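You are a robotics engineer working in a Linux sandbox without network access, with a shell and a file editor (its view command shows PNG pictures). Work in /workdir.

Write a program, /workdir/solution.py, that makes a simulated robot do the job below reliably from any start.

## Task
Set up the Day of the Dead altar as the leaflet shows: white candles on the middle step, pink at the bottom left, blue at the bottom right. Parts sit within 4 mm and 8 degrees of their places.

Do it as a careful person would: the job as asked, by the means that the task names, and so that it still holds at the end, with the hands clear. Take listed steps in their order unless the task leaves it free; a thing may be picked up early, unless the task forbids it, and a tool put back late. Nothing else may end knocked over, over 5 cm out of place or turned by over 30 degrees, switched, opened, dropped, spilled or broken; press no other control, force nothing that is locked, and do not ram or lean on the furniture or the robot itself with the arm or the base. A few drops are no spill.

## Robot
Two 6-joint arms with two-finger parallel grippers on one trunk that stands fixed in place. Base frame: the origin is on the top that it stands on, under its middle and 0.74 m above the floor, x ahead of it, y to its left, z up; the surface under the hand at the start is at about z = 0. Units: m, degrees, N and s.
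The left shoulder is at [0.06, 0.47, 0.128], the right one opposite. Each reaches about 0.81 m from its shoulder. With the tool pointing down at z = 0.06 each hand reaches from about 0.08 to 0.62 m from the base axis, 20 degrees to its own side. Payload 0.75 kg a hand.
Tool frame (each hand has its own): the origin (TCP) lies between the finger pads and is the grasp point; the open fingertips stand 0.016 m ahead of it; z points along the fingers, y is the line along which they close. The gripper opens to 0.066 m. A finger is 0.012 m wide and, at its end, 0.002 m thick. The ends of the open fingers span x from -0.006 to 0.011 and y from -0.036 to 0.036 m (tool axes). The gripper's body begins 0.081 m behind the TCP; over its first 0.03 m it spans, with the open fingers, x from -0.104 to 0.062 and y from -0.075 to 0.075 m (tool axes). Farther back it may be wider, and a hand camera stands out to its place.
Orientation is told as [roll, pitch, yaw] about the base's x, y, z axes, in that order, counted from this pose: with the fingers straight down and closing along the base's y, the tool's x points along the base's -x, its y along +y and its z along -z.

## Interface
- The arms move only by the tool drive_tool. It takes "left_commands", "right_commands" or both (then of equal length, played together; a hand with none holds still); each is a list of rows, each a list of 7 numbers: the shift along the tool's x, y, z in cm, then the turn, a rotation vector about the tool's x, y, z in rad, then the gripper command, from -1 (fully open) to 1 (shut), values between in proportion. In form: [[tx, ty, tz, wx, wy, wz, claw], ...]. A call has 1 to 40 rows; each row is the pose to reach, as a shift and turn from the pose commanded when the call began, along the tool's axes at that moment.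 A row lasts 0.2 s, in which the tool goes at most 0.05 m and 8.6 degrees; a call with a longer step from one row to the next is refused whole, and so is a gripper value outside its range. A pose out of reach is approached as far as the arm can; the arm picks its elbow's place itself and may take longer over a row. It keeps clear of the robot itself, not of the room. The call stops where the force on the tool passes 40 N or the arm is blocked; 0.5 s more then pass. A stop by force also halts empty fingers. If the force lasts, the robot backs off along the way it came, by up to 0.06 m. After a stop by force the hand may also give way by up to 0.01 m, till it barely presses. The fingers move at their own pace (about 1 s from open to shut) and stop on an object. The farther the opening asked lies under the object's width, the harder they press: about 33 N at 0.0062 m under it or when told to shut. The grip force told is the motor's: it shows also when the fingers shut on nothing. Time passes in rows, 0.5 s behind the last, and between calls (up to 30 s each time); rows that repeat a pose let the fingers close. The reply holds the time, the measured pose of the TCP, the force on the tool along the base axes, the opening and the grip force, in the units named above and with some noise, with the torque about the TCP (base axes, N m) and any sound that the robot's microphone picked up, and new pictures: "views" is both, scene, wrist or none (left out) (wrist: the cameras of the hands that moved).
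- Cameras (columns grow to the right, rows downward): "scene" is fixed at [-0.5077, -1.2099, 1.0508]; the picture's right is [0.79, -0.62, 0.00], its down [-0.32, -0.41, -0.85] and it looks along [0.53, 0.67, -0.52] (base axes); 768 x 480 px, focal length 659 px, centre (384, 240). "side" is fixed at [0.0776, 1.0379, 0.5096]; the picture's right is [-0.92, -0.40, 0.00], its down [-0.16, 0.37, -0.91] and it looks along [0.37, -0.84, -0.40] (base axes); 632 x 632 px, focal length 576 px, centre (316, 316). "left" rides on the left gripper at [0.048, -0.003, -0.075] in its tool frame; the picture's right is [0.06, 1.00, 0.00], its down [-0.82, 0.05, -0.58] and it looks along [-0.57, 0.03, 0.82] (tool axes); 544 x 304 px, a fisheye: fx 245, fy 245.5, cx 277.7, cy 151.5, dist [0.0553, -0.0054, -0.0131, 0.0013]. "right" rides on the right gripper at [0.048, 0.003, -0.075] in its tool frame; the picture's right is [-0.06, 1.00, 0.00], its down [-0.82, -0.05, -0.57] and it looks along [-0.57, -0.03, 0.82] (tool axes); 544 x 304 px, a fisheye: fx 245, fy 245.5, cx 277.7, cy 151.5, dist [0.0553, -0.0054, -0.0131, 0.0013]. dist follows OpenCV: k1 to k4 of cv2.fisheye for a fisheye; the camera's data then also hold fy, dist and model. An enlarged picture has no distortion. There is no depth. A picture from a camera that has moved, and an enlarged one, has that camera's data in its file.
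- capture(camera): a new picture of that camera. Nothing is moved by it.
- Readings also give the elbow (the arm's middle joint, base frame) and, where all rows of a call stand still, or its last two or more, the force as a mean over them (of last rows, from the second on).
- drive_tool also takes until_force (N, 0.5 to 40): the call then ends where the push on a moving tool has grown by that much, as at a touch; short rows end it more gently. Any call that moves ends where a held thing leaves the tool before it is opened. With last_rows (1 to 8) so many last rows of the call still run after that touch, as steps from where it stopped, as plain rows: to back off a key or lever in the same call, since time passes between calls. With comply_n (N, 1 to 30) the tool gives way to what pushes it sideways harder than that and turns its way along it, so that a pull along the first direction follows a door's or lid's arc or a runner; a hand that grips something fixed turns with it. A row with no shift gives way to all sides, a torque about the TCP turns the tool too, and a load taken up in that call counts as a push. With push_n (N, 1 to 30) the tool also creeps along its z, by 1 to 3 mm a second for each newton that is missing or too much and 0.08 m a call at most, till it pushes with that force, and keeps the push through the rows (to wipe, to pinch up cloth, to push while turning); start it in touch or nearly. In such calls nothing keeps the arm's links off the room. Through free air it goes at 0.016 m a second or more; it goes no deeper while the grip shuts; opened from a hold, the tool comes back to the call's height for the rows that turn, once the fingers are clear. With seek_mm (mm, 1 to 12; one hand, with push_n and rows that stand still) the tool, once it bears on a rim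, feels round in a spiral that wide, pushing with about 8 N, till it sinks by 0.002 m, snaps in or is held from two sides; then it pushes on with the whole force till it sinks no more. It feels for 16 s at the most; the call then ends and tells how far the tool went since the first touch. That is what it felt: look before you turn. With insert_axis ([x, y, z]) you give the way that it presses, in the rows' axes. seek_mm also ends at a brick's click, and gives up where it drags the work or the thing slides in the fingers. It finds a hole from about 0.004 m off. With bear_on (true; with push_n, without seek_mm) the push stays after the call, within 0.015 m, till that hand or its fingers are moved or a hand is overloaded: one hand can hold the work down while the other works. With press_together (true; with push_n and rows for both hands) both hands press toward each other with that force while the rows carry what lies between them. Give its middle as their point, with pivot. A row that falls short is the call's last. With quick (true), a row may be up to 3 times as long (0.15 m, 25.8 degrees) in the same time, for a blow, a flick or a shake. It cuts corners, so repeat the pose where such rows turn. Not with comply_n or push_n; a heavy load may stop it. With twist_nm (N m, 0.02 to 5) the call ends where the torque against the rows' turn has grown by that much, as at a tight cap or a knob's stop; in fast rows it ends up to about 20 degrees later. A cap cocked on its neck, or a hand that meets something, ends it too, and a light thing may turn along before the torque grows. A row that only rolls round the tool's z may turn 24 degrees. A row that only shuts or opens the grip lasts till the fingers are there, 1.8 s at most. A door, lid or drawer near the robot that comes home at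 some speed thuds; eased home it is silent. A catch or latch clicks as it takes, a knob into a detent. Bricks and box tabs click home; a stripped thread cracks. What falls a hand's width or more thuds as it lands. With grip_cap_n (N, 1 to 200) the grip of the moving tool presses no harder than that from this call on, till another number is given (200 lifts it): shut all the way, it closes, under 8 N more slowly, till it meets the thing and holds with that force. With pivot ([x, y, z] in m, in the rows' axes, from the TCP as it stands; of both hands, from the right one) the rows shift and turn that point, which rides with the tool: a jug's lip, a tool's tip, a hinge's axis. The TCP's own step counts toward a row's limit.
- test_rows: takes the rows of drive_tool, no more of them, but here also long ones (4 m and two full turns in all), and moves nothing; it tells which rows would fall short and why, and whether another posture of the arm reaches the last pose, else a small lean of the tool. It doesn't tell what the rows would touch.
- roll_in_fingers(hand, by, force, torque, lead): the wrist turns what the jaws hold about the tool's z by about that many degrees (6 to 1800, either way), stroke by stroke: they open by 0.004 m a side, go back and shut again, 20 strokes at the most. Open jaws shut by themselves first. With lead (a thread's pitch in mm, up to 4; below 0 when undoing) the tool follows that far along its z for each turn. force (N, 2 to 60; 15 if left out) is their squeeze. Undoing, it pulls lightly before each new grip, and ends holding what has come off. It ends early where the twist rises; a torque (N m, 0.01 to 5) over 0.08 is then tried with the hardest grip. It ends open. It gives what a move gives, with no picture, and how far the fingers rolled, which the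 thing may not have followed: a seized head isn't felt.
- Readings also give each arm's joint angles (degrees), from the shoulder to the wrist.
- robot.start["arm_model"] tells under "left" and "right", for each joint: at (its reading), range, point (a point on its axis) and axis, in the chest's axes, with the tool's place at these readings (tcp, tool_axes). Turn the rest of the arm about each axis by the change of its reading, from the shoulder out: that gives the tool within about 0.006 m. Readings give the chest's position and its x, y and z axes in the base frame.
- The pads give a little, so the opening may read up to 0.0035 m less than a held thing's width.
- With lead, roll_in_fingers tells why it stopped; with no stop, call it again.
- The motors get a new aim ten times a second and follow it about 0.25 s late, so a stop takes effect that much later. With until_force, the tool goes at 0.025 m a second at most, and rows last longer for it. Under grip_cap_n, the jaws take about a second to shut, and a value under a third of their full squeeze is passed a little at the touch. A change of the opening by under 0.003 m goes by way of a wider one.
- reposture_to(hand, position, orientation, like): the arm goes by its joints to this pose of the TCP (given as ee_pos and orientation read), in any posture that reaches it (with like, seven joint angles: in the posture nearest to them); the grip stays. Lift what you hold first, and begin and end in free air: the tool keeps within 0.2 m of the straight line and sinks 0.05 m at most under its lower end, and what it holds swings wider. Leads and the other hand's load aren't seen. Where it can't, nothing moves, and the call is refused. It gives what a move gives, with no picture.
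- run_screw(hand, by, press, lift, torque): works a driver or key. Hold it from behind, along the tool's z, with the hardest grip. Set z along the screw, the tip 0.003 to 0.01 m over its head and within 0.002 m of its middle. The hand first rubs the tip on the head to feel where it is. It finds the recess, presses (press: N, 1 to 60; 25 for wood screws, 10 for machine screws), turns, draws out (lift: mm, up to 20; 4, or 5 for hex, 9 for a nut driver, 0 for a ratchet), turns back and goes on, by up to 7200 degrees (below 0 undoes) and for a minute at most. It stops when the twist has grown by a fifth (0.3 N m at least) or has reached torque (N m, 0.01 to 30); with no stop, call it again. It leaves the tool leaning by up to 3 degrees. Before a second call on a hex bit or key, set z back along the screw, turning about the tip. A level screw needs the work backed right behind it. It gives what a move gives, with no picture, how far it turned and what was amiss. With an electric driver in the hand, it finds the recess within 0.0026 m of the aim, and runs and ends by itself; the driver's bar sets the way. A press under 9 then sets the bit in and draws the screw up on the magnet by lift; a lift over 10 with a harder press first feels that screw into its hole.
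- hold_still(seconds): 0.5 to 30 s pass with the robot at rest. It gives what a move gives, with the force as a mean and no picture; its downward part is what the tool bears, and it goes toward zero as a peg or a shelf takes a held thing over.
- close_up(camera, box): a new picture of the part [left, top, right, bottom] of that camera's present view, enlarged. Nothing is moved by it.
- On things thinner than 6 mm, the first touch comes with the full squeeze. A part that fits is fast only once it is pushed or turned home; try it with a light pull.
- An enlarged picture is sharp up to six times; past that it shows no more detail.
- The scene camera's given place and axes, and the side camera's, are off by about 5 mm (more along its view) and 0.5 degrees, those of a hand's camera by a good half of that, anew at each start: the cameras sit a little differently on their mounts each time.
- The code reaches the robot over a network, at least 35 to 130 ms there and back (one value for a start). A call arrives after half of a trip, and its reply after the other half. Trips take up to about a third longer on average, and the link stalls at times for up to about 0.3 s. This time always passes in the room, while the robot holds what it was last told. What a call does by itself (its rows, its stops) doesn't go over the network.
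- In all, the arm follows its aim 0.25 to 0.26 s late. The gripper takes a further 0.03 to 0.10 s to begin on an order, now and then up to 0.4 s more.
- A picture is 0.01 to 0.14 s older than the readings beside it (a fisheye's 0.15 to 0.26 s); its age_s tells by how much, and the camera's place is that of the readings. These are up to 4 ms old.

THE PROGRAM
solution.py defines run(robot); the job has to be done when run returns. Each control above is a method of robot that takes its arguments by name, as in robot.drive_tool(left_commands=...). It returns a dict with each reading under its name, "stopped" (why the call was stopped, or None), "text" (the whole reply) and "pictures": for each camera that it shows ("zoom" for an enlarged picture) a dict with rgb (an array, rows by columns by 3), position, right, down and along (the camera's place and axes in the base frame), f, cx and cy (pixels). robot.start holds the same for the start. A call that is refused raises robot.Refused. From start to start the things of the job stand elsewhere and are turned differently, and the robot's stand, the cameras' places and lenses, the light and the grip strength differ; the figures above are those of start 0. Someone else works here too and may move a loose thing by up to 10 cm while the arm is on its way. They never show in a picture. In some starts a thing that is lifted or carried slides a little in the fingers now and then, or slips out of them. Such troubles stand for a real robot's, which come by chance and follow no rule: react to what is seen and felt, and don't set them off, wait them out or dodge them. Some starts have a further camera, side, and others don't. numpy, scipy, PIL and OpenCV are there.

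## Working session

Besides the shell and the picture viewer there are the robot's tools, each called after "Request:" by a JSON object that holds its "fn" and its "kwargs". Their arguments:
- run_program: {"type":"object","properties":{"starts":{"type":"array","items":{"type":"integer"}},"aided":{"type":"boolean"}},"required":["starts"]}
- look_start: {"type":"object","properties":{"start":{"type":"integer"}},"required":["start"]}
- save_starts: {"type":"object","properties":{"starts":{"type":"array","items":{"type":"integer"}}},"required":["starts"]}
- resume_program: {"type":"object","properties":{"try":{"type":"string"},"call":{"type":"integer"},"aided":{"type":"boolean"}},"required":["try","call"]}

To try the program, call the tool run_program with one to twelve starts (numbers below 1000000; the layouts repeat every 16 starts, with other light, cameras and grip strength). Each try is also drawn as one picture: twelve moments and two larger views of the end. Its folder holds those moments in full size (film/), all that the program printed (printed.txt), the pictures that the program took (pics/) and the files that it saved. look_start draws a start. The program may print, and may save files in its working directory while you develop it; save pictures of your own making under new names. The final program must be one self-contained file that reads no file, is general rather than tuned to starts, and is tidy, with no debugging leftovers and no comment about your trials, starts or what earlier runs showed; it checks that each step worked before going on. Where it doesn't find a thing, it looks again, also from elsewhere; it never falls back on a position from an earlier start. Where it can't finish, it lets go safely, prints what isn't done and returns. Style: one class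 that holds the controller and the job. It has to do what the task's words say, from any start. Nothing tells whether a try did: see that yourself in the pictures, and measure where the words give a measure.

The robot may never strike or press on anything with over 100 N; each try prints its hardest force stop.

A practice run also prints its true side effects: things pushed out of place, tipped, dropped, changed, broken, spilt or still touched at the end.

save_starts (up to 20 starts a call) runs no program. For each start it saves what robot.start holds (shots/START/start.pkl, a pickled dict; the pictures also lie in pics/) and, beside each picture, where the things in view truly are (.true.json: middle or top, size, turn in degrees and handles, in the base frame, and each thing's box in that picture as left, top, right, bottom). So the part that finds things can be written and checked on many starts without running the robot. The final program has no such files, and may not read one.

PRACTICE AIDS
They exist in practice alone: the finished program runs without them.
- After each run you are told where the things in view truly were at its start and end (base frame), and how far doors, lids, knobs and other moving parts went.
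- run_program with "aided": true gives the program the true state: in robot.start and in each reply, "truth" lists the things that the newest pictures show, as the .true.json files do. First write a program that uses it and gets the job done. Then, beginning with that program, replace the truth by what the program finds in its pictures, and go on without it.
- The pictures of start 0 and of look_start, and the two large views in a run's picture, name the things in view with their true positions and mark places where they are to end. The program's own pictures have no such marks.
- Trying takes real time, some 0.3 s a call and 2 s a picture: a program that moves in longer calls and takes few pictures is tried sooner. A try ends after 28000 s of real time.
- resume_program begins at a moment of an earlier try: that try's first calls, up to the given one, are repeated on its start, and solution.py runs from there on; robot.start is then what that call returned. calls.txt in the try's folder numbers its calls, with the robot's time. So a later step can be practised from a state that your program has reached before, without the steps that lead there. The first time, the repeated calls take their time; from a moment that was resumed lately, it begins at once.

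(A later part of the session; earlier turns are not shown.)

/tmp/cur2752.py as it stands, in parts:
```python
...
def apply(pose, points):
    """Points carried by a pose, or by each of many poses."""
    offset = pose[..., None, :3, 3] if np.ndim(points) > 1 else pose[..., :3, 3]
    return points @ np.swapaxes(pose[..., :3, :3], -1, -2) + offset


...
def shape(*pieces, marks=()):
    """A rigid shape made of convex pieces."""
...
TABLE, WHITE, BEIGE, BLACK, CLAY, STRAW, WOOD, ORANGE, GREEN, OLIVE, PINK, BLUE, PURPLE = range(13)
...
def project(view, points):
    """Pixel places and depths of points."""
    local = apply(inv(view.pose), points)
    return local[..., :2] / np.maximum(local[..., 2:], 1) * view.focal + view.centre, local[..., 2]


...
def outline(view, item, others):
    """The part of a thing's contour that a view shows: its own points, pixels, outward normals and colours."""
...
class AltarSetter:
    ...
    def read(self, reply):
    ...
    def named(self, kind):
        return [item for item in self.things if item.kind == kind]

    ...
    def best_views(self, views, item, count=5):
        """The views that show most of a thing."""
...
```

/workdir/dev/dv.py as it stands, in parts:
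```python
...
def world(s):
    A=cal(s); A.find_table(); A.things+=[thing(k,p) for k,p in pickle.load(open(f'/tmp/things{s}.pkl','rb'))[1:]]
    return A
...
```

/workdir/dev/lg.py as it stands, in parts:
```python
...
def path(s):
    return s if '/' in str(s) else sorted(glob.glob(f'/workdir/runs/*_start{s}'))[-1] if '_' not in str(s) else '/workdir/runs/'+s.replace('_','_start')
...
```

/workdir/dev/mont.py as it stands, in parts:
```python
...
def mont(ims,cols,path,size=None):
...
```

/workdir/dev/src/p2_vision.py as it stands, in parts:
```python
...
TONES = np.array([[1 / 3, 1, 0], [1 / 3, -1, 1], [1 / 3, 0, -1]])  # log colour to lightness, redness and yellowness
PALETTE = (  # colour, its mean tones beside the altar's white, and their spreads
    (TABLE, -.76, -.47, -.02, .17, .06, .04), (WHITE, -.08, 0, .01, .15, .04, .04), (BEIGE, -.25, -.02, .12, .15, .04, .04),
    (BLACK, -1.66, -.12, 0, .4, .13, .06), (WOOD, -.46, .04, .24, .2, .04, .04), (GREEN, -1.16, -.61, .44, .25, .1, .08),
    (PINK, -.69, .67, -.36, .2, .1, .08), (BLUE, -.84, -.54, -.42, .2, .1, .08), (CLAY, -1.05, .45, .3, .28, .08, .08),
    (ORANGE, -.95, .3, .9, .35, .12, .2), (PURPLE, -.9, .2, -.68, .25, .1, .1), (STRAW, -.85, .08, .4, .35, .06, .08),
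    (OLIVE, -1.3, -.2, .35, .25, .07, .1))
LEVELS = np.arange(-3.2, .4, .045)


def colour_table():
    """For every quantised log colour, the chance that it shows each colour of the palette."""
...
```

```bash
cd /workdir/dev; cat src/p3_motion.py; cat src/p4_seeing.py
```

```text
# ------------------------------------------------------------------ the job

SAFE = 25  # clearance kept on the way from one place to another
TRAVEL = np.array([450, 450, 350, 130, 180, 90])  # roughly how far the hand goes for a radian of each joint
MIDDLE = np.array([330, 40])  # the middle of the working area
ARM_DOUBT = np.r_[np.array([4, 1.5, 1.5, 3.5, 2, 2]) * DEG,  # how far joint readings, base and camera mount may be off
                  25, 25, 2, np.array([.4, .4, .1]) * DEG, 3, 3, 3, np.full(3, .35 * DEG)]
ARM_SCATTER = np.r_[.35, .35, .3, np.full(3, .06 * DEG)]


class AltarSetter:
    """Finds the parts, plans the arms' moves and sets the altar up in the leaflet's order."""

    def __init__(self, robot):
        self.robot = robot
        self.random = np.random.default_rng(0)
        self.cameras = {name: Record(lens=picture, pose=self.camera_pose(picture), white=np.full(3, 5.3))
                        for name, picture in robot.start["pictures"].items()}
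        self.arms = [Record(name=name, side=side, shoulder=shift(60, 470 * side, 128), base=shift(60, 470 * side, 128),
                            offsets=np.zeros(6), opening=OPEN, held=None, sightings=[], errors=np.zeros(18))
                     for name, side in (("left", 1), ("right", -1))]
        self.read(robot.start)
        for arm in self.arms:
            arm.mount = arm.given_mount = inv(self.tool(arm)) @ self.cameras[arm.name].pose
        self.table = Record(pose=shift(*MIDDLE), half=np.array([380, 580]))
        self.altar = None
        self.things = []
        self.views = []
        self.floor = 280

    # -------------------------------------------------------------- the robot's state

    @staticmethod
    def camera_pose(picture):
        axes = np.stack([picture["right"], picture["down"], picture["along"]], 1)
        return twist(np.r_[np.multiply(picture["position"], 1000), Rotation.from_matrix(axes).as_rotvec()])

    def read(self, reply):
        for arm in self.arms:
            rotation = Rotation.from_euler("xyz", reply[arm.name + "_orientation"], degrees=True)
            pose = twist(np.r_[np.multiply(reply[arm.name + "_ee_pos"], 1000), rotation.as_rotvec()]) @ DOWN
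            arm.reading = inverse(inv(arm.shoulder) @ pose)
            arm.width = reply[arm.name + "_width"] * 1000
            if arm.held:
                arm.held.pose = self.tool(arm) @ arm.grip

    def other(self, arm):
        return self.arms[arm is self.arms[0]]

    @staticmethod
    def joints(arm):
        return arm.reading + arm.offsets

    def tool(self, arm):
        return arm.base @ forward(self.joints(arm))

    @staticmethod
    def reach(arm, tools):
        """Joint angles for tool poses, and whether the arm can take them."""
        joints = inverse(inv(arm.base) @ tools)
        return joints, ((joints > JOINT_LOW) & (joints < JOINT_HIGH)).all(-1)

    @staticmethod
    def links(arm, joints, width):
        poses = [arm.base @ pose for pose in frames(joints)]
        return ([thing("link", pose, form) for pose, form in zip(poses, LINKS)]
                + [thing("finger", poses[2] @ shift(y=side * width / 2), form) for side, form in FINGERS.items()])

    def stand(self):
        return [thing("mast", np.eye(4), MAST)] + [thing("pedestal", arm.base, PEDESTAL) for arm in self.arms]

    # -------------------------------------------------------------- moving

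    def obstacles(self, arm, ignored=()):
        """The skins of all that the arm must not touch, ready for distance queries."""
        other = self.other(arm)
        body = self.stand() + self.links(other, self.joints(other), other.width)
        skins = [apply(item.pose, item.shape.skin) for item in self.things
                 if not any(item is spared for spared in (arm.held, *ignored))]
        return cKDTree(np.vstack(skins + [apply(item.pose, item.shape.skin[::4]) for item in body]),
                       balanced_tree=False, compact_nodes=False)

    def clearance(self, arm, joints, obstacles, opening, load=None):
        """The least distance from the arm, and from the points of its load, to anything else."""
        if not len(joints):
            return np.zeros(0)
        fingers = FINGER_BEADS + (0, opening / 2, 0, 0)
        carried = [] if load is None else [np.c_[load, np.full(len(load), 2)]]
        groups = [np.vstack(rows) for rows in (*LINK_BEADS[:2], LINK_BEADS[2] + [fingers, fingers * (1, -1, 1, 1)] + carried)]
        upper, fore, hand = [apply(arm.base @ pose, group[:, :3]) for pose, group in zip(frames(joints), groups)]
        centres, radii = np.concatenate([upper, fore, hand], 1), np.vstack(groups)[:, 3]
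        gaps = centres[..., 2].copy()
        gaps[:, len(groups[0]):] -= self.floor
        for chosen in (radii < 10, radii >= 10):
            nearest = obstacles.query(centres[:, chosen], distance_upper_bound=radii[chosen].max() + SAFE + 15)[0]
            gaps[:, chosen] = np.minimum(gaps[:, chosen], nearest)
        own = norm(hand[:, :, None] - upper[:, None], axis=-1).min(2) - groups[2][:, 3] - radii[0]
        return np.minimum(np.minimum((gaps - radii).min(1), own.min(1)), SAFE + 15)

    @staticmethod
    def load(part, grip):
        """A few well spread points of a part, in the tool's frame."""
        points = np.vstack([part.shape.corners, part.shape.skin[::5]])
        chosen, gaps = [], np.full(len(points), np.inf)
        for _ in range(50):
            chosen.append(points[gaps.argmax()])
            gaps = np.minimum(gaps, norm(points - chosen[-1], axis=1))
        return apply(grip, np.array(chosen))

    def route(self, arm, goal):
        """Joint angles by way of which the arm gets to the goal without coming near anything."""
        obstacles = self.obstacles(arm)
        load = self.load(arm.held, arm.grip) if arm.held else None
        opening = arm.width if arm.held else arm.opening
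        ends = np.array([arm.aim + arm.offsets, goal])
        margins = self.clearance(arm, ends, obstacles, opening, load)

        def clear(start, end, safe):
            path = np.linspace(start, end, int(norm((end - start) * TRAVEL) / 12) + 2)
            wanted = (margins - 2 + norm((path[:, None] - ends) * TRAVEL, axis=2) * safe / 150).min(1)
            return (self.clearance(arm, path, obstacles, opening, load) > np.minimum(wanted, safe)).all()

        if clear(*ends, SAFE):
            return ends
        for count, safe in ((60, SAFE), (200, SAFE), (400, SAFE / 3)):
            lifts = np.vstack([np.outer([15, 40, 80, 140], UP), self.random.normal((0, 0, 50), 45, (count // 6, 3))])
            raised = self.reach(arm, shift(*lifts.T)[:, None] @ arm.base @ forward(ends))[0].reshape(-1, 6)
            strewn = np.linspace(*ends, count) + self.random.normal((0, -20, 0, 0, 0, 0), 22, (count, 6)) * DEG
            nodes = np.clip(np.vstack([raised, strewn]), JOINT_LOW, JOINT_HIGH)
            nodes = np.vstack([ends, nodes[self.clearance(arm, nodes, obstacles, opening, load) > safe / 2]])
            cost = norm((nodes[:, None] - nodes) * TRAVEL, axis=2) + 40
            checked = set()
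            for _ in range(3 * count):
                lengths, before = dijkstra(cost, indices=1, return_predecessors=True)
                if np.isinf(lengths[0]):
                    break
                chain = [0]
                while chain[-1] != 1:
                    chain.append(before[chain[-1]])
                for a, b in zip(chain, chain[1:]):
                    if (a, b) not in checked and not clear(nodes[a], nodes[b], safe):
                        cost[a, b] = cost[b, a] = np.inf
                        break
                    checked.add((a, b))
                else:
                    return nodes[chain]
        raise RuntimeError("no free way for the %s arm" % arm.name)

    def anchor(self, arm):
        """Commands the pose that the hand has, so that the commanded pose is known again."""
        arm.aim, arm.lead = arm.reading, np.zeros(6)
        arm.command = arm.reading - sag(arm.reading)
        pose = arm.shoulder @ forward(arm.command) @ DOWN
        angles = Rotation.from_matrix(pose[:3, :3]).as_euler("xyz", degrees=True)
        self.read(self.robot.reposture_to(hand=arm.name, position=(pose[:3, 3] / 1000).tolist(),
                                          orientation=angles.tolist()))

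    def drive(self, arm, commands, **options):
        """Sends joint commands as rows."""
        for first in range(0, len(commands), 40):
            chunk = np.array(commands[first:first + 40])
            steps = untwist(inv(forward(arm.command)) @ forward(chunk))
            rows = np.c_[steps[:, :3] / 10, steps[:, 3:], np.full(len(steps), 1 - 2 * arm.opening / OPEN)]
            reply = self.robot.drive_tool(**{arm.name + "_commands": rows.tolist()}, **options)
            arm.command = chunk[-1]
            self.read(reply)
            if reply["stopped"]:
                raise RuntimeError("the %s arm stopped: %s" % (arm.name, reply["stopped"]))

    def follow(self, arm, path, rest=2):
        """Takes the arm through joint angles, commanding ahead of them by its sag and friction."""
        commands = []
        for aim in path - arm.offsets:
            arm.lead = np.clip(arm.lead + 8 * (aim - arm.aim), -FRICTION, FRICTION)
            arm.aim = aim
            commands.append(aim - sag(aim) + arm.lead)
        self.drive(arm, commands + commands[-1:] * rest)

    def travel(self, arm, goal):
        """Goes to joint angles by a free way, slowing down at each bend."""
        path, stops = [], self.route(arm, goal)
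        for start, end in zip(stops, stops[1:]):
            poses = forward(np.linspace(start, end, 11))
            steps = untwist(inv(poses[:-1]) @ poses[1:])
            rows = max(norm(steps[:, :3], axis=1).max() / 42, norm(steps[:, 3:], axis=1).max() / (7 * DEG),
                       np.abs(end - start).max() / (80 * DEG))
            ease = (1 - np.cos(np.linspace(0, np.pi, int(rows * 16) + 4)[1:])) / 2
            path.append(start + np.outer(ease, end - start))
        self.follow(arm, np.vstack(path))

    def glide(self, arm, goal, pace=10, rest=2):
        """Takes the tool straight to a pose, by about pace millimetres a row."""
        start = arm.base @ forward(arm.aim + arm.offsets)
        step = untwist(inv(start) @ goal)
        rows = int(max(norm(step[:3]) / pace, norm(step[3:]) / (3 * DEG))) + 2
        ease = (1 - np.cos(np.linspace(0, np.pi, rows + 1)[1:])) / 2
        self.follow(arm, self.reach(arm, start @ twist(np.outer(ease, step)))[0], rest)

    # -------------------------------------------------------------- seeing

    def aim_view(self, view):
        """Sets a view's camera pose, and the robot that it may show, by what is known of the arms."""
        view.pose, view.robot, view.depths = self.cameras[view.camera].pose, self.stand(), {}
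        for arm, (reading, width) in zip(self.arms, view.readings):
            links = self.links(arm, reading + arm.offsets, width)
            if arm.name == view.camera:
                view.pose = links.pop(2).pose @ arm.mount
            view.robot += links

    def picture(self, camera, window):
        """An enlarged view of a part of a camera's picture, given in shares of its size."""
        size = self.cameras[camera].lens["rgb"].shape[1::-1]
        shot = self.robot.close_up(camera=camera, box=np.multiply(window, size * 2).round().astype(int).tolist())
        return self.make_view(camera, shot["pictures"]["zoom"])

    def make_view(self, camera, shot):
        view = Record(camera=camera, rgb=cv2.GaussianBlur(np.asarray(shot["rgb"], "u1"), (0, 0), .6), focal=shot["f"],
                      centre=np.array([shot["cx"], shot["cy"]]) - .5,
                      readings=[(arm.reading, arm.width) for arm in self.arms])
        self.aim_view(view)
        self.balance(view)
        return view

    def balance(self, view):
        """Finds what white looks like in a view, from the altar and the table top."""
        pixels = lattice(view, 14)
        logs, directions = log_colour(sample(view.rgb, pixels)).reshape(-1, 3), rays(view, pixels.reshape(-1, 2))
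        eye, camera = view.pose[:3, 3], self.cameras[view.camera]
        depth = cast(self.things + view.robot, eye, directions)[0]
        spots = floor_spots(view, directions)
        if self.altar is None:
            logs = logs[np.isinf(depth) & (np.abs(spots[:, :2] - MIDDLE) < 260).all(1)]
            logs = logs[logs.sum(1).argsort()]
            camera.white = np.median(logs[-len(logs) // 6:], 0)
        else:
            table = np.isinf(depth) & self.on_table(spots, 20)
            treads = np.isfinite(depth) & (cast([self.altar], eye, directions)[0] == depth)
            treads[treads] = np.isin((eye[2] + directions[treads, 2] * depth[treads]).round(1), np.array(STEPS)[:, 2])
            whites = np.vstack([logs[table] - PALETTE[0][1:4] @ inv(TONES), logs[treads]])
            if len(whites) > 40:
                camera.white = np.median(whites @ TONES, 0) @ inv(TONES)
        view.white = camera.white.astype("f4")

    def register(self, view, rough=False):
        """Corrects a view's pose by the altar in it, and learns from that where its camera and arm truly are."""
        altar, others = thing("altar", self.altar.pose), self.others(self.altar)
        if len(outline(view, altar, others)[0]) < 40:
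            return False
        if rough:
            altar.pose = search([view], altar, scatter(altar, 96, 8, range(-12, 13, 3)), 7)
            fit([view], altar, others, (30, 30, 30, 8, 8, 8), (14, 9, 6))
        quality, covariance = fit([view], altar, others, (8, 8, 8, 2, 2, 2), (4, 2, 1))
        if not quality > .55:
            return False
        lever = np.eye(6)
        lever[:3, 3:] = np.cross(altar.pose[:3, 3] - view.pose[:3, 3], np.eye(3))
        seen = inv(view.pose) @ altar.pose
        correction = self.altar.pose @ inv(altar.pose)
        self.cameras[view.camera].pose = view.pose = correction @ view.pose
        for arm, (reading, _) in zip(self.arms, view.readings):
            if arm.name == view.camera:
                weight = np.linalg.cholesky(inv(covariance + lever * ARM_SCATTER ** 2 @ lever.T)).T
                arm.sightings.append((reading, seen, weight))
                self.calibrate(arm)
                self.aim_view(view)
                view.pose = self.altar.pose @ inv(seen)
        return True

    def calibrate(self, arm):
        """Fits an arm's joint offsets, its base and its camera's mount to all its sightings of the altar."""
        readings, seen, weights = map(np.array, zip(*arm.sightings))

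        def misfit(scaled):
            errors = scaled * ARM_DOUBT
            arm.offsets, arm.base = errors[:6], arm.shoulder @ twist(errors[6:12])
            arm.mount = arm.given_mount @ twist(errors[12:])
            altars = arm.base @ forward(readings + arm.offsets) @ arm.mount @ seen
            pivot = shift(*self.altar.pose[:3, 3])
            return np.r_[dot(weights, untwist(inv(pivot) @ altars @ inv(self.altar.pose) @ pivot)[:, None]).ravel(), scaled]

        arm.errors = least_squares(misfit, arm.errors, loss="soft_l1", f_scale=2, max_nfev=30).x
        misfit(arm.errors)

    def recentre(self):
        """Moves the altar so that the calibrated shoulders lie where they belong."""
        left, right = (arm.base[:2, 3] for arm in self.arms)
        drift = shift(*(left + right) / 2) @ turn("z", np.arctan2(*(left - right) * (-1, 1))) @ shift(-60)
        self.altar.pose = inv(drift) @ self.altar.pose
        for arm in self.arms:
            self.calibrate(arm)

    def others(self, *items):
        return [other for other in self.things if not any(other is item for item in items)]

    def find_table(self):
        """Finds the table top's outline from the views taken so far."""
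        places = area((-400, -1000), (1100, 1000), 8)
        top = votes(self.views, self.things, np.dstack([places, np.zeros(places.shape[:2])]), [TABLE])[0] > .5
        top = cv2.morphologyEx(np.uint8(top), cv2.MORPH_OPEN, np.ones((5, 5))) > 0
        centre, size, angle = cv2.minAreaRect(places[top].astype("f4"))
        self.table = Record(pose=shift(*centre) @ turn("z", angle * DEG), half=np.divide(size, 2))

    def on_table(self, points, margin):
        return (np.abs(apply(inv(self.table.pose), points)[..., :2]) < self.table.half - margin).all(-1)

    def find_leaflet(self):
        """Finds the leaflet's stand by its outline against the table."""
        views = []
        for view in self.views:
            directions = rays(view, lattice(view, 8).reshape(-1, 2))
            depth = depth_map(view, self.things)
            bare = self.on_table(floor_spots(view, directions), 20).reshape(depth.shape) & (depth > 9000)
            bare = cv2.resize(cv2.erode(np.uint8(bare), None), view.rgb.shape[1::-1])
            views.append(Record(**{**vars(view), "rgb": view.rgb * bare[..., None]}))
        poses = []
        for y in (-420, 0, 420):
            item = thing("leaflet", shift(560, y))
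            for reach, step, yaws in ((240, 15, range(-16, 17, 4)), (16, 4, range(-3, 4))):
                item.pose = search(self.best_views(views, item, 7), item, scatter(item, reach, step, yaws), step)
            poses.append(item.pose)
        return self.confirm("leaflet", 1, self.views, poses)

    def supports(self):
        return [item for item in self.things if item.kind in ("altar", "block", "rack")]

    @staticmethod
    def leeway(item, reach):
        """By how much a resting thing may differ from its supposed pose."""
        return (reach, reach, 1.5, .5, .5, 10) if item.pose[2, 2] > .99 else (reach, reach, 10, 12, 12, 12)

    def guesses(self, kind, count, views, low, high, rests):
        """Poses in a part of the table at which the views' colours suggest a thing of a kind."""
        form = SHAPES[kind]
        step = np.clip(form.radius / 25, 3.5, 8)
        places = area(low, high, step)
        heights = ground(self.supports(), places.reshape(-1, 2)).reshape(places.shape[:2])
        poses = []
        for rest in rests:
            standing = abs(rest[2, 2]) > .99
            turns = 1 if standing and kind in ROUND else int(np.pi * form.radius / step)
            scores, yaws = sweep(views, form, rest, self.things, places, heights, around(turns))
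            scores[~self.on_table(np.dstack([places, heights]), 0)] = 0
            if standing:
                scores[cv2.morphologyEx(heights, cv2.MORPH_GRADIENT, np.ones((5, 5))) > 5] = 0
            for _ in range(count):
                best = np.unravel_index(scores.argmax(), scores.shape)
                if scores[best] > .13:
                    poses.append(shift(*places[best], heights[best]) @ turn("z", yaws[best]) @ rest)
                scores[norm(places - places[best], axis=2) < 30] = 0
        return poses

    def confirm(self, kind, count, views, poses):
        """Fits a kind of thing from each of the poses, and adds those that the views bear out best, count at most."""
        tried, found = [], []
        for pose in poses:
            item = thing(kind, pose)
            chosen = self.best_views(views, item)
            if abs(pose[2, 2]) < .99:
                for size in (1, .5):
                    item.pose = search(chosen, item, self.jiggle(item, np.multiply((7, 7, 10, 15, 15, 15), size)), 5 * size)
            item.quality = fit(chosen, item, self.things, self.leeway(item, 10), (10, 6, 3, 1.5))[0]
            tried.append(item)
        self.info = sorted([np.nan_to_num(item.quality) for item in tried])[::-1]
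        for item in sorted((item for item in tried if item.quality > .35), key=lambda item: -item.quality):
            if len(found) < count and all(norm(middle(item) - middle(other)) > 25 for other in found):
                found.append(item)
        self.things += found
        return found

    def jiggle(self, item, spread, count=1500):
        """Random poses near a thing's own."""
        steps = self.random.normal(size=(count, 6)) * spread * np.repeat([1, DEG], 3)
        pivot = shift(*middle(item))
        return pivot @ twist(steps * np.linspace(0, 1.3, count)[:, None]) @ inv(pivot) @ item.pose

    def named(self, kind):
        return [item for item in self.things if item.kind == kind]

    def seek(self, kind, count, views, low=(-130, -700), high=(800, 780), fallen=False):
        """Looks for things of a kind in a part of the table: as they are laid out, or in any way they may lie."""
        holder, holes = HOLES.get(kind.split()[-1], (None, ()))
        poses = [item.pose @ turn("z", yaw) @ shift(*hole, 6) for item in self.named(holder) for hole in holes
                 for yaw in (0, np.pi)]
        rests = [np.eye(4)] * (holder is None and kind != "marigold")
        rests += [lying(SHAPES[kind])] if kind == "marigold" or fallen and kind in TOPPLING else []
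        return self.confirm(kind, count, views, poses + self.guesses(kind, 2 * count + 2, views, low, high, rests))

    def best_views(self, views, item, count=5):
        """The views that show most of a thing."""
        points, worth = apply(item.pose, item.shape.skin[::len(item.shape.skin) // 40]), []
        for view in views:
            pixels, ahead = project(view, points)
            distance = norm(points - view.pose[:3, 3], axis=1)
            nearest = sample(depth_map(view, self.others(item)), (pixels[None] - 3.5) / 8)[0]
            worth.append(((framed(view, pixels) & (ahead > 15) & (nearest > distance - 5)) / distance).sum())
        return [views[index] for index in np.argsort(worth)[-count:] if worth[index]]
```

```bash
cd /workdir/dev; for f in x1.py tail.py fake.py lg.py dv.py ed.py t1.py t2.py t4.py t5.py mont.py; do echo "#### $f"; cat $f; done
```

```text
#### x1.py
    def viewpoints(self, arm, target, distances, slopes=(0, 12, 24, 36, 48)):
        azimuth, slope, roll, distance = combos(around(12), np.array(slopes) * DEG, around(8), distances)
        sight = shift(*target) @ turn("z", azimuth) @ turn("y", slope) @ turn("z", roll) @ DOWN @ shift(z=-distance)
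        joints, able = self.reach(arm, sight @ turn("y", GAZE) @ shift(*-arm.mount[:3, 3]))
        able[able] = self.clearance(arm, joints[able], self.obstacles(arm), OPEN) > SAFE
        return joints[able], slope[able], distance[able]

    def work(self):
        for arm in self.arms:
            self.anchor(arm)
            self.glide(arm, shift(z=max(0, 340 - self.tool(arm)[2, 3])) @ self.tool(arm), 20)
        home = lambda arm: np.array([10 * arm.side, -45, 90, 0, 100, 0]) * DEG
        for arm in self.arms:
            self.travel(arm, home(arm))
        for name in self.cameras:
            if name in ('scene', 'side'):
                self.robot.capture(camera=name)
                c = self.cameras[name]; p = c.lens; H, W = p['rgb'].shape[:2]
                uv, z = project(Record(pose=c.pose, focal=p['f'], centre=np.array([p['cx'], p['cy']])), box((100, 560), (-200, 340), (0, 90)))
                self.robot.close_up(camera=name, box=np.r_[np.maximum(uv.min(0), 0), np.minimum(uv.max(0), (W, H))].astype(int).tolist())
        for arm in self.arms:
            for x, y in ((330, 20), (120, 60), (100, 280), (300, 520), (330, 290), (560, 480), (620, 250), (620, 20)):
                q, slope, dist = self.viewpoints(arm, (x, y * arm.side, 0), (410, 460, 520, 600))
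                cost = slope * 700 + dist + .4 * norm((q - self.joints(arm)) * TRAVEL, axis=1) + 60 * abs(q[:, 3])
                self.travel(arm, q[cost.argmin()])
                self.robot.close_up(camera=arm.name, box=[98, 0, 457, 152])
            done = [self.joints(arm)]
            q, slope, dist = self.viewpoints(arm, (330, 60, 50), (370, 420))
            q = q[abs(q[:, 3]) < 1.6]
            for _ in range(4):
                done.append(q[norm((q[:, None] - done) * TRAVEL, axis=2).min(1).argmax()])
                self.travel(arm, done[-1])
                self.robot.close_up(camera=arm.name, box=[152, 0, 403, 152])
            self.travel(arm, home(arm))


#### tail.py


import pickle as _pickle, time as _time, traceback as _tb, os as _os


class _Proxy:
    def __init__(self, robot):
        self._r = robot; self.Refused = robot.Refused; self.start = robot.start
        self._f = open('log.pkl', 'wb'); self._put('start', {}, robot.start); self.n = 0; self.truth = robot.start.get('truth')

    def _put(self, name, kw, reply):
        r = dict(reply)
        if r.get('pictures'):
            r['pictures'] = {k: dict(p, rgb=cv2.imencode('.png', np.ascontiguousarray(p['rgb']), [cv2.IMWRITE_PNG_COMPRESSION, 1])[1]) for k, p in r['pictures'].items()}
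        _pickle.dump((name, kw, r), self._f); self._f.flush()

    def __getattr__(self, name):
        def call(**kw):
            try:
                r = getattr(self._r, name)(**kw)
            except self.Refused as e:
                self._put(name, kw, {'refused': str(e)}); self.n += 1
                raise
            self._put(name, kw, r); self.n += 1
            head = r['text'].split('\n')[0]
            if name == 'drive_tool' and not head.startswith('time'): print('  !!', self.n, r['text'].split('time:')[0][:400])
            return r
        return call


def run(robot):
    t = _time.time()
    try:
        AltarSetter(_Proxy(robot)).work()
    except Exception:
        print(_tb.format_exc())
    print('real %.0f cpu %.0f' % (_time.time() - t, _time.process_time()))
#### fake.py
import pickle,sys,numpy as np,time
sys.path.insert(0,'/workdir'); import solution as S
from scipy.spatial.transform import Rotation
class Fake:
    Refused=type('Refused',(Exception,),{})
    def __init__(s,i):
        s.start=pickle.load(open(f'/workdir/shots/{i}/start.pkl','rb')); s.r=dict(s.start,pictures={}); s.T={}; s.rows=0
    def out(s,h):
        T=s.T[h]; s.r[h+'_ee_pos']=T[:3,3]/1000; s.r[h+'_orientation']=Rotation.from_matrix((T@S.DOWN)[:3,:3]).as_euler('xyz',degrees=True); return s.r
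    def reposture_to(s,hand,position,orientation):
        s.T[hand]=S.twist(np.r_[np.array(position)*1000,Rotation.from_euler('xyz',orientation,degrees=True).as_rotvec()])@S.DOWN; return s.out(hand)
    def drive_tool(s,**kw):
        h='left' if 'left_commands' in kw else 'right'; R=np.array(kw[h+'_commands']); P=S.twist(np.r_[np.zeros((1,6)),R[:,:6]*[10,10,10,1,1,1]]); d=S.untwist(S.inv(P[:-1])@P[1:])
        assert S.norm(d[:,:3],axis=1).max()<50 and S.norm(d[:,3:],axis=1).max()<.15,(S.norm(d[:,:3],axis=1).max(),S.norm(d[:,3:],axis=1).max())
        s.rows+=len(R); s.T[h]=s.T[h]@P[-1]; return s.out(h)
    def capture(s,**k): pass
    def close_up(s,camera,box):
        if camera in s.T: print(camera,s.T[camera][:3,3].round(),s.T[camera][:3,2].round(2),np.degrees(S.inverse(S.shift(-60,-470 if camera=='left' else 470,-128)@s.T[camera])).round(),s.rows)
if __name__=='__main__':
    t=time.time(); S.AltarSetter(Fake(int(sys.argv[1]))).work(); print(time.time()-t)
#### lg.py
import pickle,cv2,glob,numpy as np
from mont import mont
def path(s):
    return s if '/' in str(s) else sorted(glob.glob(f'/workdir/runs/*_start{s}'))[-1] if '_' not in str(s) else '/workdir/runs/'+s.replace('_','_start')
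def load(s,decode=True):
    L=[]; f=open(path(s)+'/log.pkl','rb')
    while True:
        try: e=pickle.load(f)
        except Exception: break
        if decode:
            for p in (e[2].get('pictures') or {}).values(): p['rgb']=cv2.imdecode(p['rgb'],1)
        L.append(e)
    return L
def pics(L): return [(i,kw['camera'],list(r['pictures'].values())[0]) for i,(n,kw,r) in enumerate(L) if n in('close_up','capture') and 'pictures' in r]
#### dv.py
import glob,time,sys,os
os.environ.setdefault('OMP_NUM_THREADS','1'); os.environ.setdefault('OPENBLAS_NUM_THREADS','1')
_src=''.join(open(f).read() for f in sorted(glob.glob('/workdir/dev/src/p*.py')))
_fn='/tmp/cur%d.py'%os.getpid(); open(_fn,'w').write(_src)
exec(compile(_src,_fn,'exec'))
import pickle
import lg
from mont import mont
np.set_printoptions(precision=2,suppress=True,linewidth=220)
cv2.setNumThreads(1)
TRUTH=pickle.load(open('/workdir/dev/truth.pkl','rb'))
def draw(view,things,only=None,z=1):
    im=cv2.resize(view.rgb,None,fx=z,fy=z,interpolation=cv2.INTER_CUBIC)
    for t in only or things:
        for u in (outline(view,t,[o for o in things if o is not t])[1]+.5)*z: im[int(u[1]),int(u[0])]=(255,0,0) if t.kind not in('vase','plate') else (255,255,0)
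    return im
def frames_of(s):
    L=lg.load(s); A=AltarSetter(Record(start=L[0][2])); out=[]
    for n,kw,r in L[1:]:
        if 'left_ee_pos' in r: last=r
        if n in('close_up','capture'): out.append((kw['camera'],list(r['pictures'].values())[0],last))
    return A,out
def cal(s):
    pose,arms,cams,V=pickle.load(open(f'/tmp/cal{s}.pkl','rb'))
    A=AltarSetter(Record(start=pickle.load(open(f'/workdir/shots/{int(s)%16}/start.pkl','rb'))))
    for a,b in zip(A.arms,arms): vars(a).update(vars(b))
    for k in cams: vars(A.cameras[k]).update(vars(cams[k]))
    A.altar=thing('altar',pose); A.things=[A.altar]
    for v in V.values(): A.aim_view(v); A.balance(v)
    A.views=[V[i] for i in sorted(V)]
    return A
NM={'wooden cross':'cross','clay candlestick':'candlestick','altar candle':'candle','bud vase':'vase','paper marigold':'marigold','cane arch':'arch','vine ring':'ring','gourd bowl':'bowl','clay saucer':'plate'}
def world(s):
    A=cal(s); A.find_table(); A.things+=[thing(k,p) for k,p in pickle.load(open(f'/tmp/things{s}.pkl','rb'))[1:]]
    return A
def label(v,things,robot,A,D):
    px=lattice(v,4); d=rays(v,px.reshape(-1,2)); e=v.pose[:3,3]; lab=np.where(A.on_table(floor_spots(v,d),20),0,999); dep=np.full(len(d),np.inf); names={0:('table',0)}
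    for i,t in enumerate(things+robot):
        z,c=cast([t],e,d); m=z<dep; dep[m]=z[m]; lab[m]=(i+1)*20+c[m]
        if t.kind not in('link','finger','mast','pedestal'):
            for k in set(c[m]): names[(i+1)*20+k]=(t.kind,int(k))
    lab=lab.reshape(px.shape[:2]).astype('f4'); ok=cv2.morphologyEx(lab,cv2.MORPH_GRADIENT,cv2.getStructuringElement(cv2.MORPH_CROSS,(3,3)))==0
    T=(log_colour(sample(v.rgb,px))-v.white)@TONES
    for k,n in names.items():
        x=T[ok&(lab==k)]; D.setdefault(n,[]).append(x[np.random.permutation(len(x))[:150]])
def gmm(x,k):
    x=x[np.random.permutation(len(x))[:8000]]; o=np.array_split(x[x[:,0].argsort()],k); m=np.array([np.median(a,0) for a in o]); s=np.array([a.std(0) for a in o]); w=np.ones(k)/k
    for _ in range(40):
        d=(((x[:,None]-m)/s)**2).sum(2); p=w*(1+d/8)**-5.5/s.prod(1); r=p/(p.sum(1,keepdims=True)+.5); u=r*11/(8+d); w=r.sum(0)/r.sum()
        m=u.T@x/u.sum(0)[:,None]; s=np.sqrt((u[...,None]*(x[:,None]-m)**2).sum(0)/r.sum(0)[:,None])
    return ' | '.join('%.2f %s %s'%a for a in zip(w,m,s))
def show_colours(D):
    ims=[]
    for n,x in sorted(D.items(),key=lambda a:a[0][1]):
        x=np.vstack(x)
        if len(x)<30: continue
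        print(n,len(x),gmm(x,2)); im=np.full((200,400,3),255,'u1'); im[100]=200; im[:,100]=200; im[:,200]=0; im[:,300]=200; im[-1]=0; im[:,-1]=0
        c=np.clip(np.exp(x@inv(TONES)+5.4)-10,0,255)
        im[np.clip(100-x[:,2]*80,0,199).astype(int),np.clip(100+x[:,1]*100,0,199).astype(int)]=c
        im[np.clip(20-x[:,0]*60,0,199).astype(int),np.clip(300+(x[:,2] if n[1] in(1,2,5,6,7) else x[:,1])*100,200,399).astype(int)]=c
        cv2.putText(im,str(n),(2,12),0,.45,(0,0,0)); ims.append(im)
    mont(ims,4,'/tmp/a.png')
#### ed.py
import re,glob
def sub(old,new,n=1):
    hit=[f for f in sorted(glob.glob('/workdir/dev/src/p*.py')) if old in open(f).read()]
    assert len(hit)==1,(hit,old); s=open(hit[0]).read(); assert n==0 or s.count(old)==n,(s.count(old),old)
    open(hit[0],'w').write(s.replace(old,new))
def put(text,name=None):
    """replace the function or method of that name (default: the first def in text) by text"""
    text=text.strip('\n'); name=name or re.search(r'def (\w+)',text).group(1)
    for f in sorted(glob.glob('/workdir/dev/src/p*.py')):
        L=open(f).read().split('\n')
        for i,l in enumerate(L):
            m=re.match(r'( {0,4})def %s\('%name,l)
            if m:
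                j=i+1
                while j<len(L) and (not L[j].strip() or L[j].startswith(m.group(1)+' ')): j+=1
                while not L[j-1].strip(): j-=1
                while L[i-1].strip().startswith('@'): i-=1
                if not text: j+=1 if m.group(1) else 2
                open(f,'w').write('\n'.join(L[:i]+(text.split('\n') if text else [])+L[j:])); return
    raise KeyError(name)
#### t1.py
from dv import *
import dv
def calib(s,verbose=True):
    A,F=frames_of(s); V={}; Q=[]
    f0=dv.fit
    def f(*a,**k):
        r=f0(*a,**k); f.q=r[0]; return r
    dv.fit=f
    def mk(i): A.read(F[i][2]); V[i]=A.make_view(*F[i][:2]); return V[i]
    t=time.time()
    v=mk(4); a=A.altar=thing('altar',shift(MIDDLE[0]-137,MIDDLE[1])); a.pose=search([v],a,scatter(a,220,10,range(-20,21,5)),9); A.things.append(A.altar)
    for i in [4,12,13,14,15,16,24,25,26,27,1,3]:
        if i==1: A.recentre()
        f.q=0; ok=A.register(mk(i),True); Q.append(f.q)
    for i in [5,6,7,8,9,10,11,17,18,19,20,21,22,23]: f.q=0; A.register(mk(i)); Q.append(f.q)
    mk(0); mk(2)
    for v in V.values(): A.aim_view(v); A.balance(v)
    dv.fit=f0
    if verbose:
        print(s,'%.1fs'%(time.time()-t),(np.array(Q)*100).astype(int))
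        for a in A.arms: print('    ',a.offsets/DEG,(a.errors*ARM_DOUBT)[6:9],a.errors[9:11]*.4,a.errors[12:15]*3,a.errors[15:]*.35)
    return A,V
if __name__=='__main__':
    for s in sys.argv[1:]: A,V=calib(s)
    mont([draw(V[i],A.things) for i in (4,12,1,3,8,20)],3,'/tmp/a.png',(544,544))
#### t2.py
from t1 import *
for s in sys.argv[1:]:
    A,V=calib(s,False)
    for v in V.values(): v.robot=None
    pickle.dump((A.altar.pose,A.arms,A.cameras,V),open(f'/tmp/cal{s}.pkl','wb')); print(s,untwist(A.altar.pose)[[0,1,5]]/[1,1,DEG],[len(a.sightings) for a in A.arms],A.arms[0].base[1,3]-470)
#### t4.py
from dv import *
ims=[]
for s in sys.argv[2:]:
    A=cal(s); t0=time.time(); out=[]; A.find_table()
    for kind,n in [('block',1),('rack',1),('arch',1),('leaflet',1),('cross',1),('pink candle',1),('blue candle',1),('white candle',2),('plate',1),('bowl',1),('vase',2),('ring',1),('marigold',2),('tamal',1),('candlestick',4)]:
        t=time.time(); f=A.seek(kind,n,A.views) if kind!='leaflet' else A.find_leaflet()
        e=[]
        for it in f:
            c=apply(it.pose,it.shape.centre); d=[np.array(t['centre'])*1000-c for t in TRUTH[int(s)%16] if NM[t['name']]==kind.split()[-1]]
            if d: e.append(int(min(map(norm,d))))
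        out.append('%s %s%s%s'%(kind[:4],' '.join('%02.0f'%(a*100)+('|' if i==n-1 else '') for i,a in enumerate(A.info[:n+1]) if i>=n-1),' ERR%s'%e if e and max(e)>9 else '',' MISSING' if len(f)<n else ''))
    print(s,A.table.half.round(),'%.0fs'%(time.time()-t0),'; '.join(out))
    pickle.dump([(t.kind,t.pose) for t in A.things],open(f'/tmp/things{s}.pkl','wb'))
    ims+=[draw(A.views[i],A.things) for i in (9,11,2)]
mont(ims[:6],3,sys.argv[1],(544,544))
#### t5.py
from dv import *
D={}
for s in (16,18,19,23,25,27,28,31):
    A=world(s)
    for v in A.views: A.balance(v); label(v,A.things,v.robot,A,D)
pickle.dump(D,open('/tmp/col.pkl','wb')); show_colours(D)
#### mont.py
import pickle,numpy as np,cv2,sys
def mont(ims,cols,path,size=None):
    if size is None: size=(max(i.shape[1] for i in ims),max(i.shape[0] for i in ims))
    rows=(len(ims)+cols-1)//cols
    M=np.zeros((rows*size[1],cols*size[0],3),np.uint8)
    for k,i in enumerate(ims):
        s=min(size[0]/i.shape[1],size[1]/i.shape[0])
        if s!=1: i=cv2.resize(i,(int(i.shape[1]*s),int(i.shape[0]*s)),interpolation=cv2.INTER_AREA if s<1 else cv2.INTER_CUBIC)
        r,c=divmod(k,cols); M[r*size[1]:r*size[1]+i.shape[0],c*size[0]:c*size[0]+i.shape[1]]=i
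    cv2.imwrite(path,M[...,::-1])
```

```bash
cd /workdir/dev; ls /workdir /workdir/dev /tmp/*.pkl
```

```text
/tmp/cal16.pkl
/tmp/cal17.pkl
/tmp/cal18.pkl
/tmp/cal19.pkl
/tmp/cal20.pkl
/tmp/cal21.pkl
/tmp/cal22.pkl
/tmp/cal23.pkl
/tmp/cal24.pkl
/tmp/cal25.pkl
/tmp/cal26.pkl
/tmp/cal27.pkl
/tmp/cal28.pkl
/tmp/cal29.pkl
/tmp/cal30.pkl
/tmp/cal31.pkl
/tmp/col.pkl
/tmp/fit1.pkl
/tmp/fit2.pkl
/tmp/things16.pkl
/tmp/things17.pkl
/tmp/things18.pkl
/tmp/things19.pkl
/tmp/things20.pkl
/tmp/things21.pkl
/tmp/things22.pkl
/tmp/things23.pkl
/tmp/things24.pkl
/tmp/things25.pkl
/tmp/things26.pkl
/tmp/things27.pkl
/tmp/things28.pkl
/tmp/things29.pkl
/tmp/things30.pkl
/tmp/things31.pkl

/workdir:
dev
pics
runs
shots
solution.py
start0

/workdir/dev:
a1.py
a10.py
a11.py
a12.py
a2.py
a3.py
a4.py
a5.py
a6.py
a7.py
a8.py
a9.py
dv.py
e1.py
e2.py
e3.py
e4.py
ed.py
fake.py
g0.py
kin0.py
lg.py
m.py
mont.py
src
t0.py
t1.py
t2.py
t3.py
t4.py
t5.py
tail.py
truth.pkl
truth.py
v0.py
x1.py
```

View /workdir/start0/pics/000_side.png

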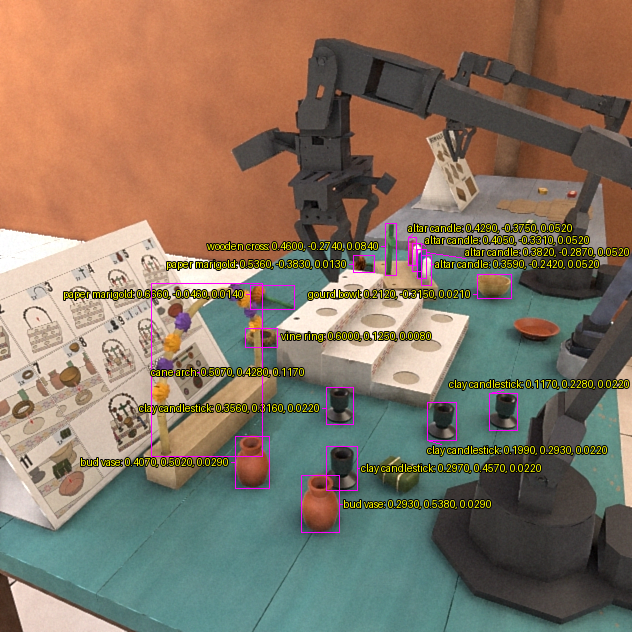

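```bash
cd /workdir/dev; cat > /tmp/e.py <<'E'
import sys; sys.path.insert(0,'/workdir/dev')
from ed import *
import re
f='/workdir/dev/src/p2_vision.py'; s=open(f).read()
a=s.index('PALETTE = ('); b=s.index('LEVELS =')
s=s[:a]+'''PALETTE = (  # colour, its mean tones beside the altar's white, and their spreads
    (TABLE, -.69, -.43, -.03, .14, .06, .04), (TABLE, -1, -.38, 0, .3, .08, .06),
    (WHITE, -.03, 0, 0, .15, .04, .04), (WHITE, -.45, .03, .06, .25, .04, .05), (BEIGE, -.25, .03, .12, .15, .04, .03),
    (BLACK, -1.6, -.24, -.01, .22, .1, .05), (BLACK, -1.5, 0, 0, .45, .08, .06),
    (WOOD, -.45, .12, .22, .15, .04, .04), (WOOD, -.76, .12, .25, .27, .04, .04),
    (STRAW, -.55, .11, .4, .25, .06, .06), (STRAW, -.98, .2, .46, .3, .06, .08), (CLAY, -1.05, .53, .29, .3, .08, .09),
    (ORANGE, -.76, .34, 1.05, .3, .12, .2), (ORANGE, -1.4, .54, .83, .35, .1, .17),
    (GREEN, -1.1, -.56, .42, .25, .11, .08), (OLIVE, -.98, -.11, .36, .3, .07, .09),
    (PINK, -.7, .74, -.36, .22, .12, .08), (BLUE, -.83, -.45, -.42, .22, .12, .08), (PURPLE, -.82, .31, -.66, .3, .1, .12))
'''+s[b:]
open(f,'w').write(s)
E
python /tmp/e.py
(python t2.py 16 17 18 19 20 21 22 23 && python t4.py /tmp/a.png 16 17 18 19 20 21 22 23) > /tmp/o1 2>&1 &
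(python t2.py 24 25 26 27 28 29 30 31 && python t4.py /tmp/b.png 24 25 26 27 28 29 30 31) > /tmp/o2 2>&1; wait; cat /tmp/o1 /tmp/o2
```

```text
16 [228.54  71.32   0.33] [11, 11] 3.351259816056313
17 [130.99  20.52  -0.43] [9, 10] -2.2017018060938653
18 [228.    70.25  -0.16] [11, 11] -3.145637490137574
19 [175.17 119.44   0.61] [11, 11] 2.781242614332257
20 [233.83 118.6   -0.5 ] [12, 10] 0.34675192842985325
21 [180.92 121.89   0.16] [11, 11] 1.4189414828961162
22 [183.58 119.39  -0.67] [11, 11] 3.7653586722219075
23 [231.24 -30.15   0.21] [11, 12] -1.4497958173257075
16 [660. 428.] 12s bloc 74| 40; rack 61| 52; arch 39| 38; leaf 63| 21; cros 88| 00; pink 92| 00; blue 93| 00; whit 85| 04; plat 100| 20; bowl 81| 48; vase 82| 58; ring 67| 23; mari 56| 42; tama 63|; cand 69| 45
17 [672. 488.] 12s bloc 83| 04; rack 65| 62; arch 32| 32 MISSING; leaf 46| 39; cros 85| 01; pink 95| 00; blue 97| 00; whit 88| 04; plat 95| 20; bowl 79| 20; vase 66| 48; ring 52|; mari 62| 31; tama 76| 18; cand 63| 20
18 [672. 424.] 12s bloc 86| 17; rack 56| 54; arch 40| 40; leaf 75| 16; cros 90| 02; pink 90| 01; blue 97| 00; whit 82| 07; plat 97| 08; bowl 90| 40; vase 89| 70; ring 65| 11; mari 66| 32; tama 63| 24; cand 70| 32
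19 [429. 668.] 12s bloc 85| 50; rack 39| 35; arch 36| 35; leaf 69| 16; cros 89| 02; pink 96| 00; blue 97| 00; whit 89| 04; plat 84| 18; bowl 86| 37; vase 74| 64; ring 61| 16; mari 60| 38; tama 50| 19; cand 75| 71 ERR[4, 6, 8, 437]
20 [428. 660.] 12s bloc 81| 06; rack 60| 60; arch 43| 42; leaf 74| 14; cros 86| 02; pink 88| 00; blue 93| 00; whit 89| 05; plat 97| 12; bowl 69| 33; vase 79| 61; ring 62| 13; mari 58| 34; tama 66| 24; cand 73| 62
21 [680. 428.] 12s bloc 81| 04; rack 53| 49; arch 39| 38; leaf 60| 10; cros 91| 01; pink 98| 00; blue 93| 00; whit 92| 07; plat 99| 14; bowl 81| 39; vase 72| 62; ring 72| 19; mari 67| 40; tama 57| 24; cand 72| 30
22 [678. 433.] 12s bloc 87| 06; rack 60| 53; arch 41| 41; leaf 72| 17; cros 92| 02; pink 89| 00; blue 96| 00; whit 93| 07; plat 100| 93; bowl 70| 15; vase 85| 77; ring 54|; mari 59| 32; tama 67| 29; cand 59| 36
23 [656. 428.] 12s bloc 83| 06; rack 72| 66; arch 42| 41; leaf 79| 45; cros 93| 00; pink 89| 03; blue 95| 09; whit 92| 03; plat 100| 15; bowl 81| 39; vase 72| 54; ring 69| 18; mari 66| 30; tama 70| 29; cand 74| 57
24 [ 84.2  121.01  -0.36] [11, 9] 0.16645972795959096
25 [231.46  71.71   0.59] [11, 10] -0.4596009019239773
26 [230.89 -28.11   0.11] [11, 12] -0.3949747389114009
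27 [231.73  69.03   0.19] [11, 10] -0.3371349341737755
28 [230.67  17.93  -0.61] [11, 11] -3.0402555741330275
29 [231.31 122.16   0.17] [11, 10] -0.16831496973105686
30 [180.58  24.11   0.46] [11, 12] -0.07572405356285117
31 [234.6   66.84  -0.31] [11, 11] 0.8793124629215185
24 [424. 656.] 12s bloc 83| 43; rack 46| 45; arch 03| 03 MISSING; leaf 38| 18; cros 83| 00; pink 92| 01; blue 88| 00; whit 84| 03; plat 100| 13; bowl 79| 34; vase 68| 42; ring 47| 13; mari 61| 33; tama 65| 40; cand 68| 38
25 [664. 428.] 12s bloc 83| 07; rack 64| 55; arch 40| 39; leaf 68| 12; cros 86| 00; pink 96| 00; blue 98| 00; whit 89| 07; plat 91| 14; bowl 75| 42; vase 71| 66; ring 54| 12; mari 63| 26; tama 58| 24; cand 70| 68 ERR[3, 4, 1, 233]
26 [660. 428.] 11s bloc 33| 06 MISSING; rack 82| 68; arch 41| 41; leaf 69| 19; cros  MISSING; pink  MISSING; blue  MISSING; whit  MISSING; plat 95| 16; bowl 85| 33; vase 85| 54; ring 62| 16; mari 45| 38 ERR[3, 28]; tama 74| 28; cand 76| 31
27 [428. 656.] 12s bloc 82| 08; rack 68| 55; arch 41| 41; leaf 63| 25; cros 84| 00; pink 89| 00; blue 92| 00; whit 86| 02; plat 99| 15; bowl 87| 41; vase 65| 47; ring 56| 15; mari 66| 37; tama 65| 28; cand 69| 51
28 [660. 428.] 12s bloc 79| 06; rack 70| 66; arch 42| 40; leaf 91| 50; cros 87| 00; pink 96| 00; blue 94| 00; whit 87| 04; plat 94| 11; bowl 90| 12; vase 85| 42; ring 69|; mari 56| 30; tama 70| 26; cand 72| 45
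29 [656. 428.] 12s bloc 81| 56; rack 62| 55; arch 38| 29; leaf 65| 22; cros 88| 00; pink 97| 00; blue 98| 00; whit 93| 06; plat 78| 17; bowl 95| 35; vase 64| 44; ring 52| 17; mari 63| 35; tama 42| 23; cand 69| 42
30 [429. 668.] 12s bloc 83| 53; rack 59| 58; arch 10| 10 MISSING; leaf 73| 34; cros 87| 00; pink 89| 00; blue 93| 00; whit 74| 06; plat 98| 14; bowl 88| 16; vase 72| 44; ring 72| 22; mari 65| 28; tama 67| 47; cand 59| 20
31 [660. 424.] 12s bloc 86| 06; rack 56| 56; arch 38| 37; leaf 60| 18; cros 91| 00; pink 91| 00; blue 95| 00; whit 85| 03; plat 93| 11; bowl 76| 45; vase 70| 44; ring 54| 10; mari 61| 36; tama 78| 28; cand 72| 27
```

```bash
cd /workdir/dev; cat >> dv.py <<'E'
def crop(view,item,things,size=500,pad=1.15,box=None,over=True):
    px=project(view,apply(item.pose,item.shape.corners if box is None else box))[0]; c=(px.min(0)+px.max(0))/2; h=(px.max(0)-px.min(0)).max()/2*pad; z=size/2/h
    M=np.array([[z,0,size/2-z*c[0]],[0,z,size/2-z*c[1]]]); im=cv2.warpAffine(view.rgb,M,(size,size),flags=cv2.INTER_CUBIC)
    if over:
        for u in outline(view,item,[o for o in things if o is not item])[1]@M[:,:2].T+M[:,2]: cv2.circle(im,tuple(int(round(a)) for a in u),1,(255,0,255) if item.kind not in('vase','plate','pink candle') else (255,255,0),-1)
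    return im
E
cat > /tmp/v.py <<'E'
import sys; sys.path.insert(0,'/workdir/dev')
from dv import *
ims=[]
for s,k in ((18,'arch'),(23,'arch'),(18,'rack')):
    A=world(s); it=A.named(k)[0]
    for v in A.best_views(A.views,it)[-2:]: ims.append(crop(v,it,A.things,620))
mont(ims,3,'/tmp/a.png')
E
python /tmp/v.py
```

```text
(no output)
```

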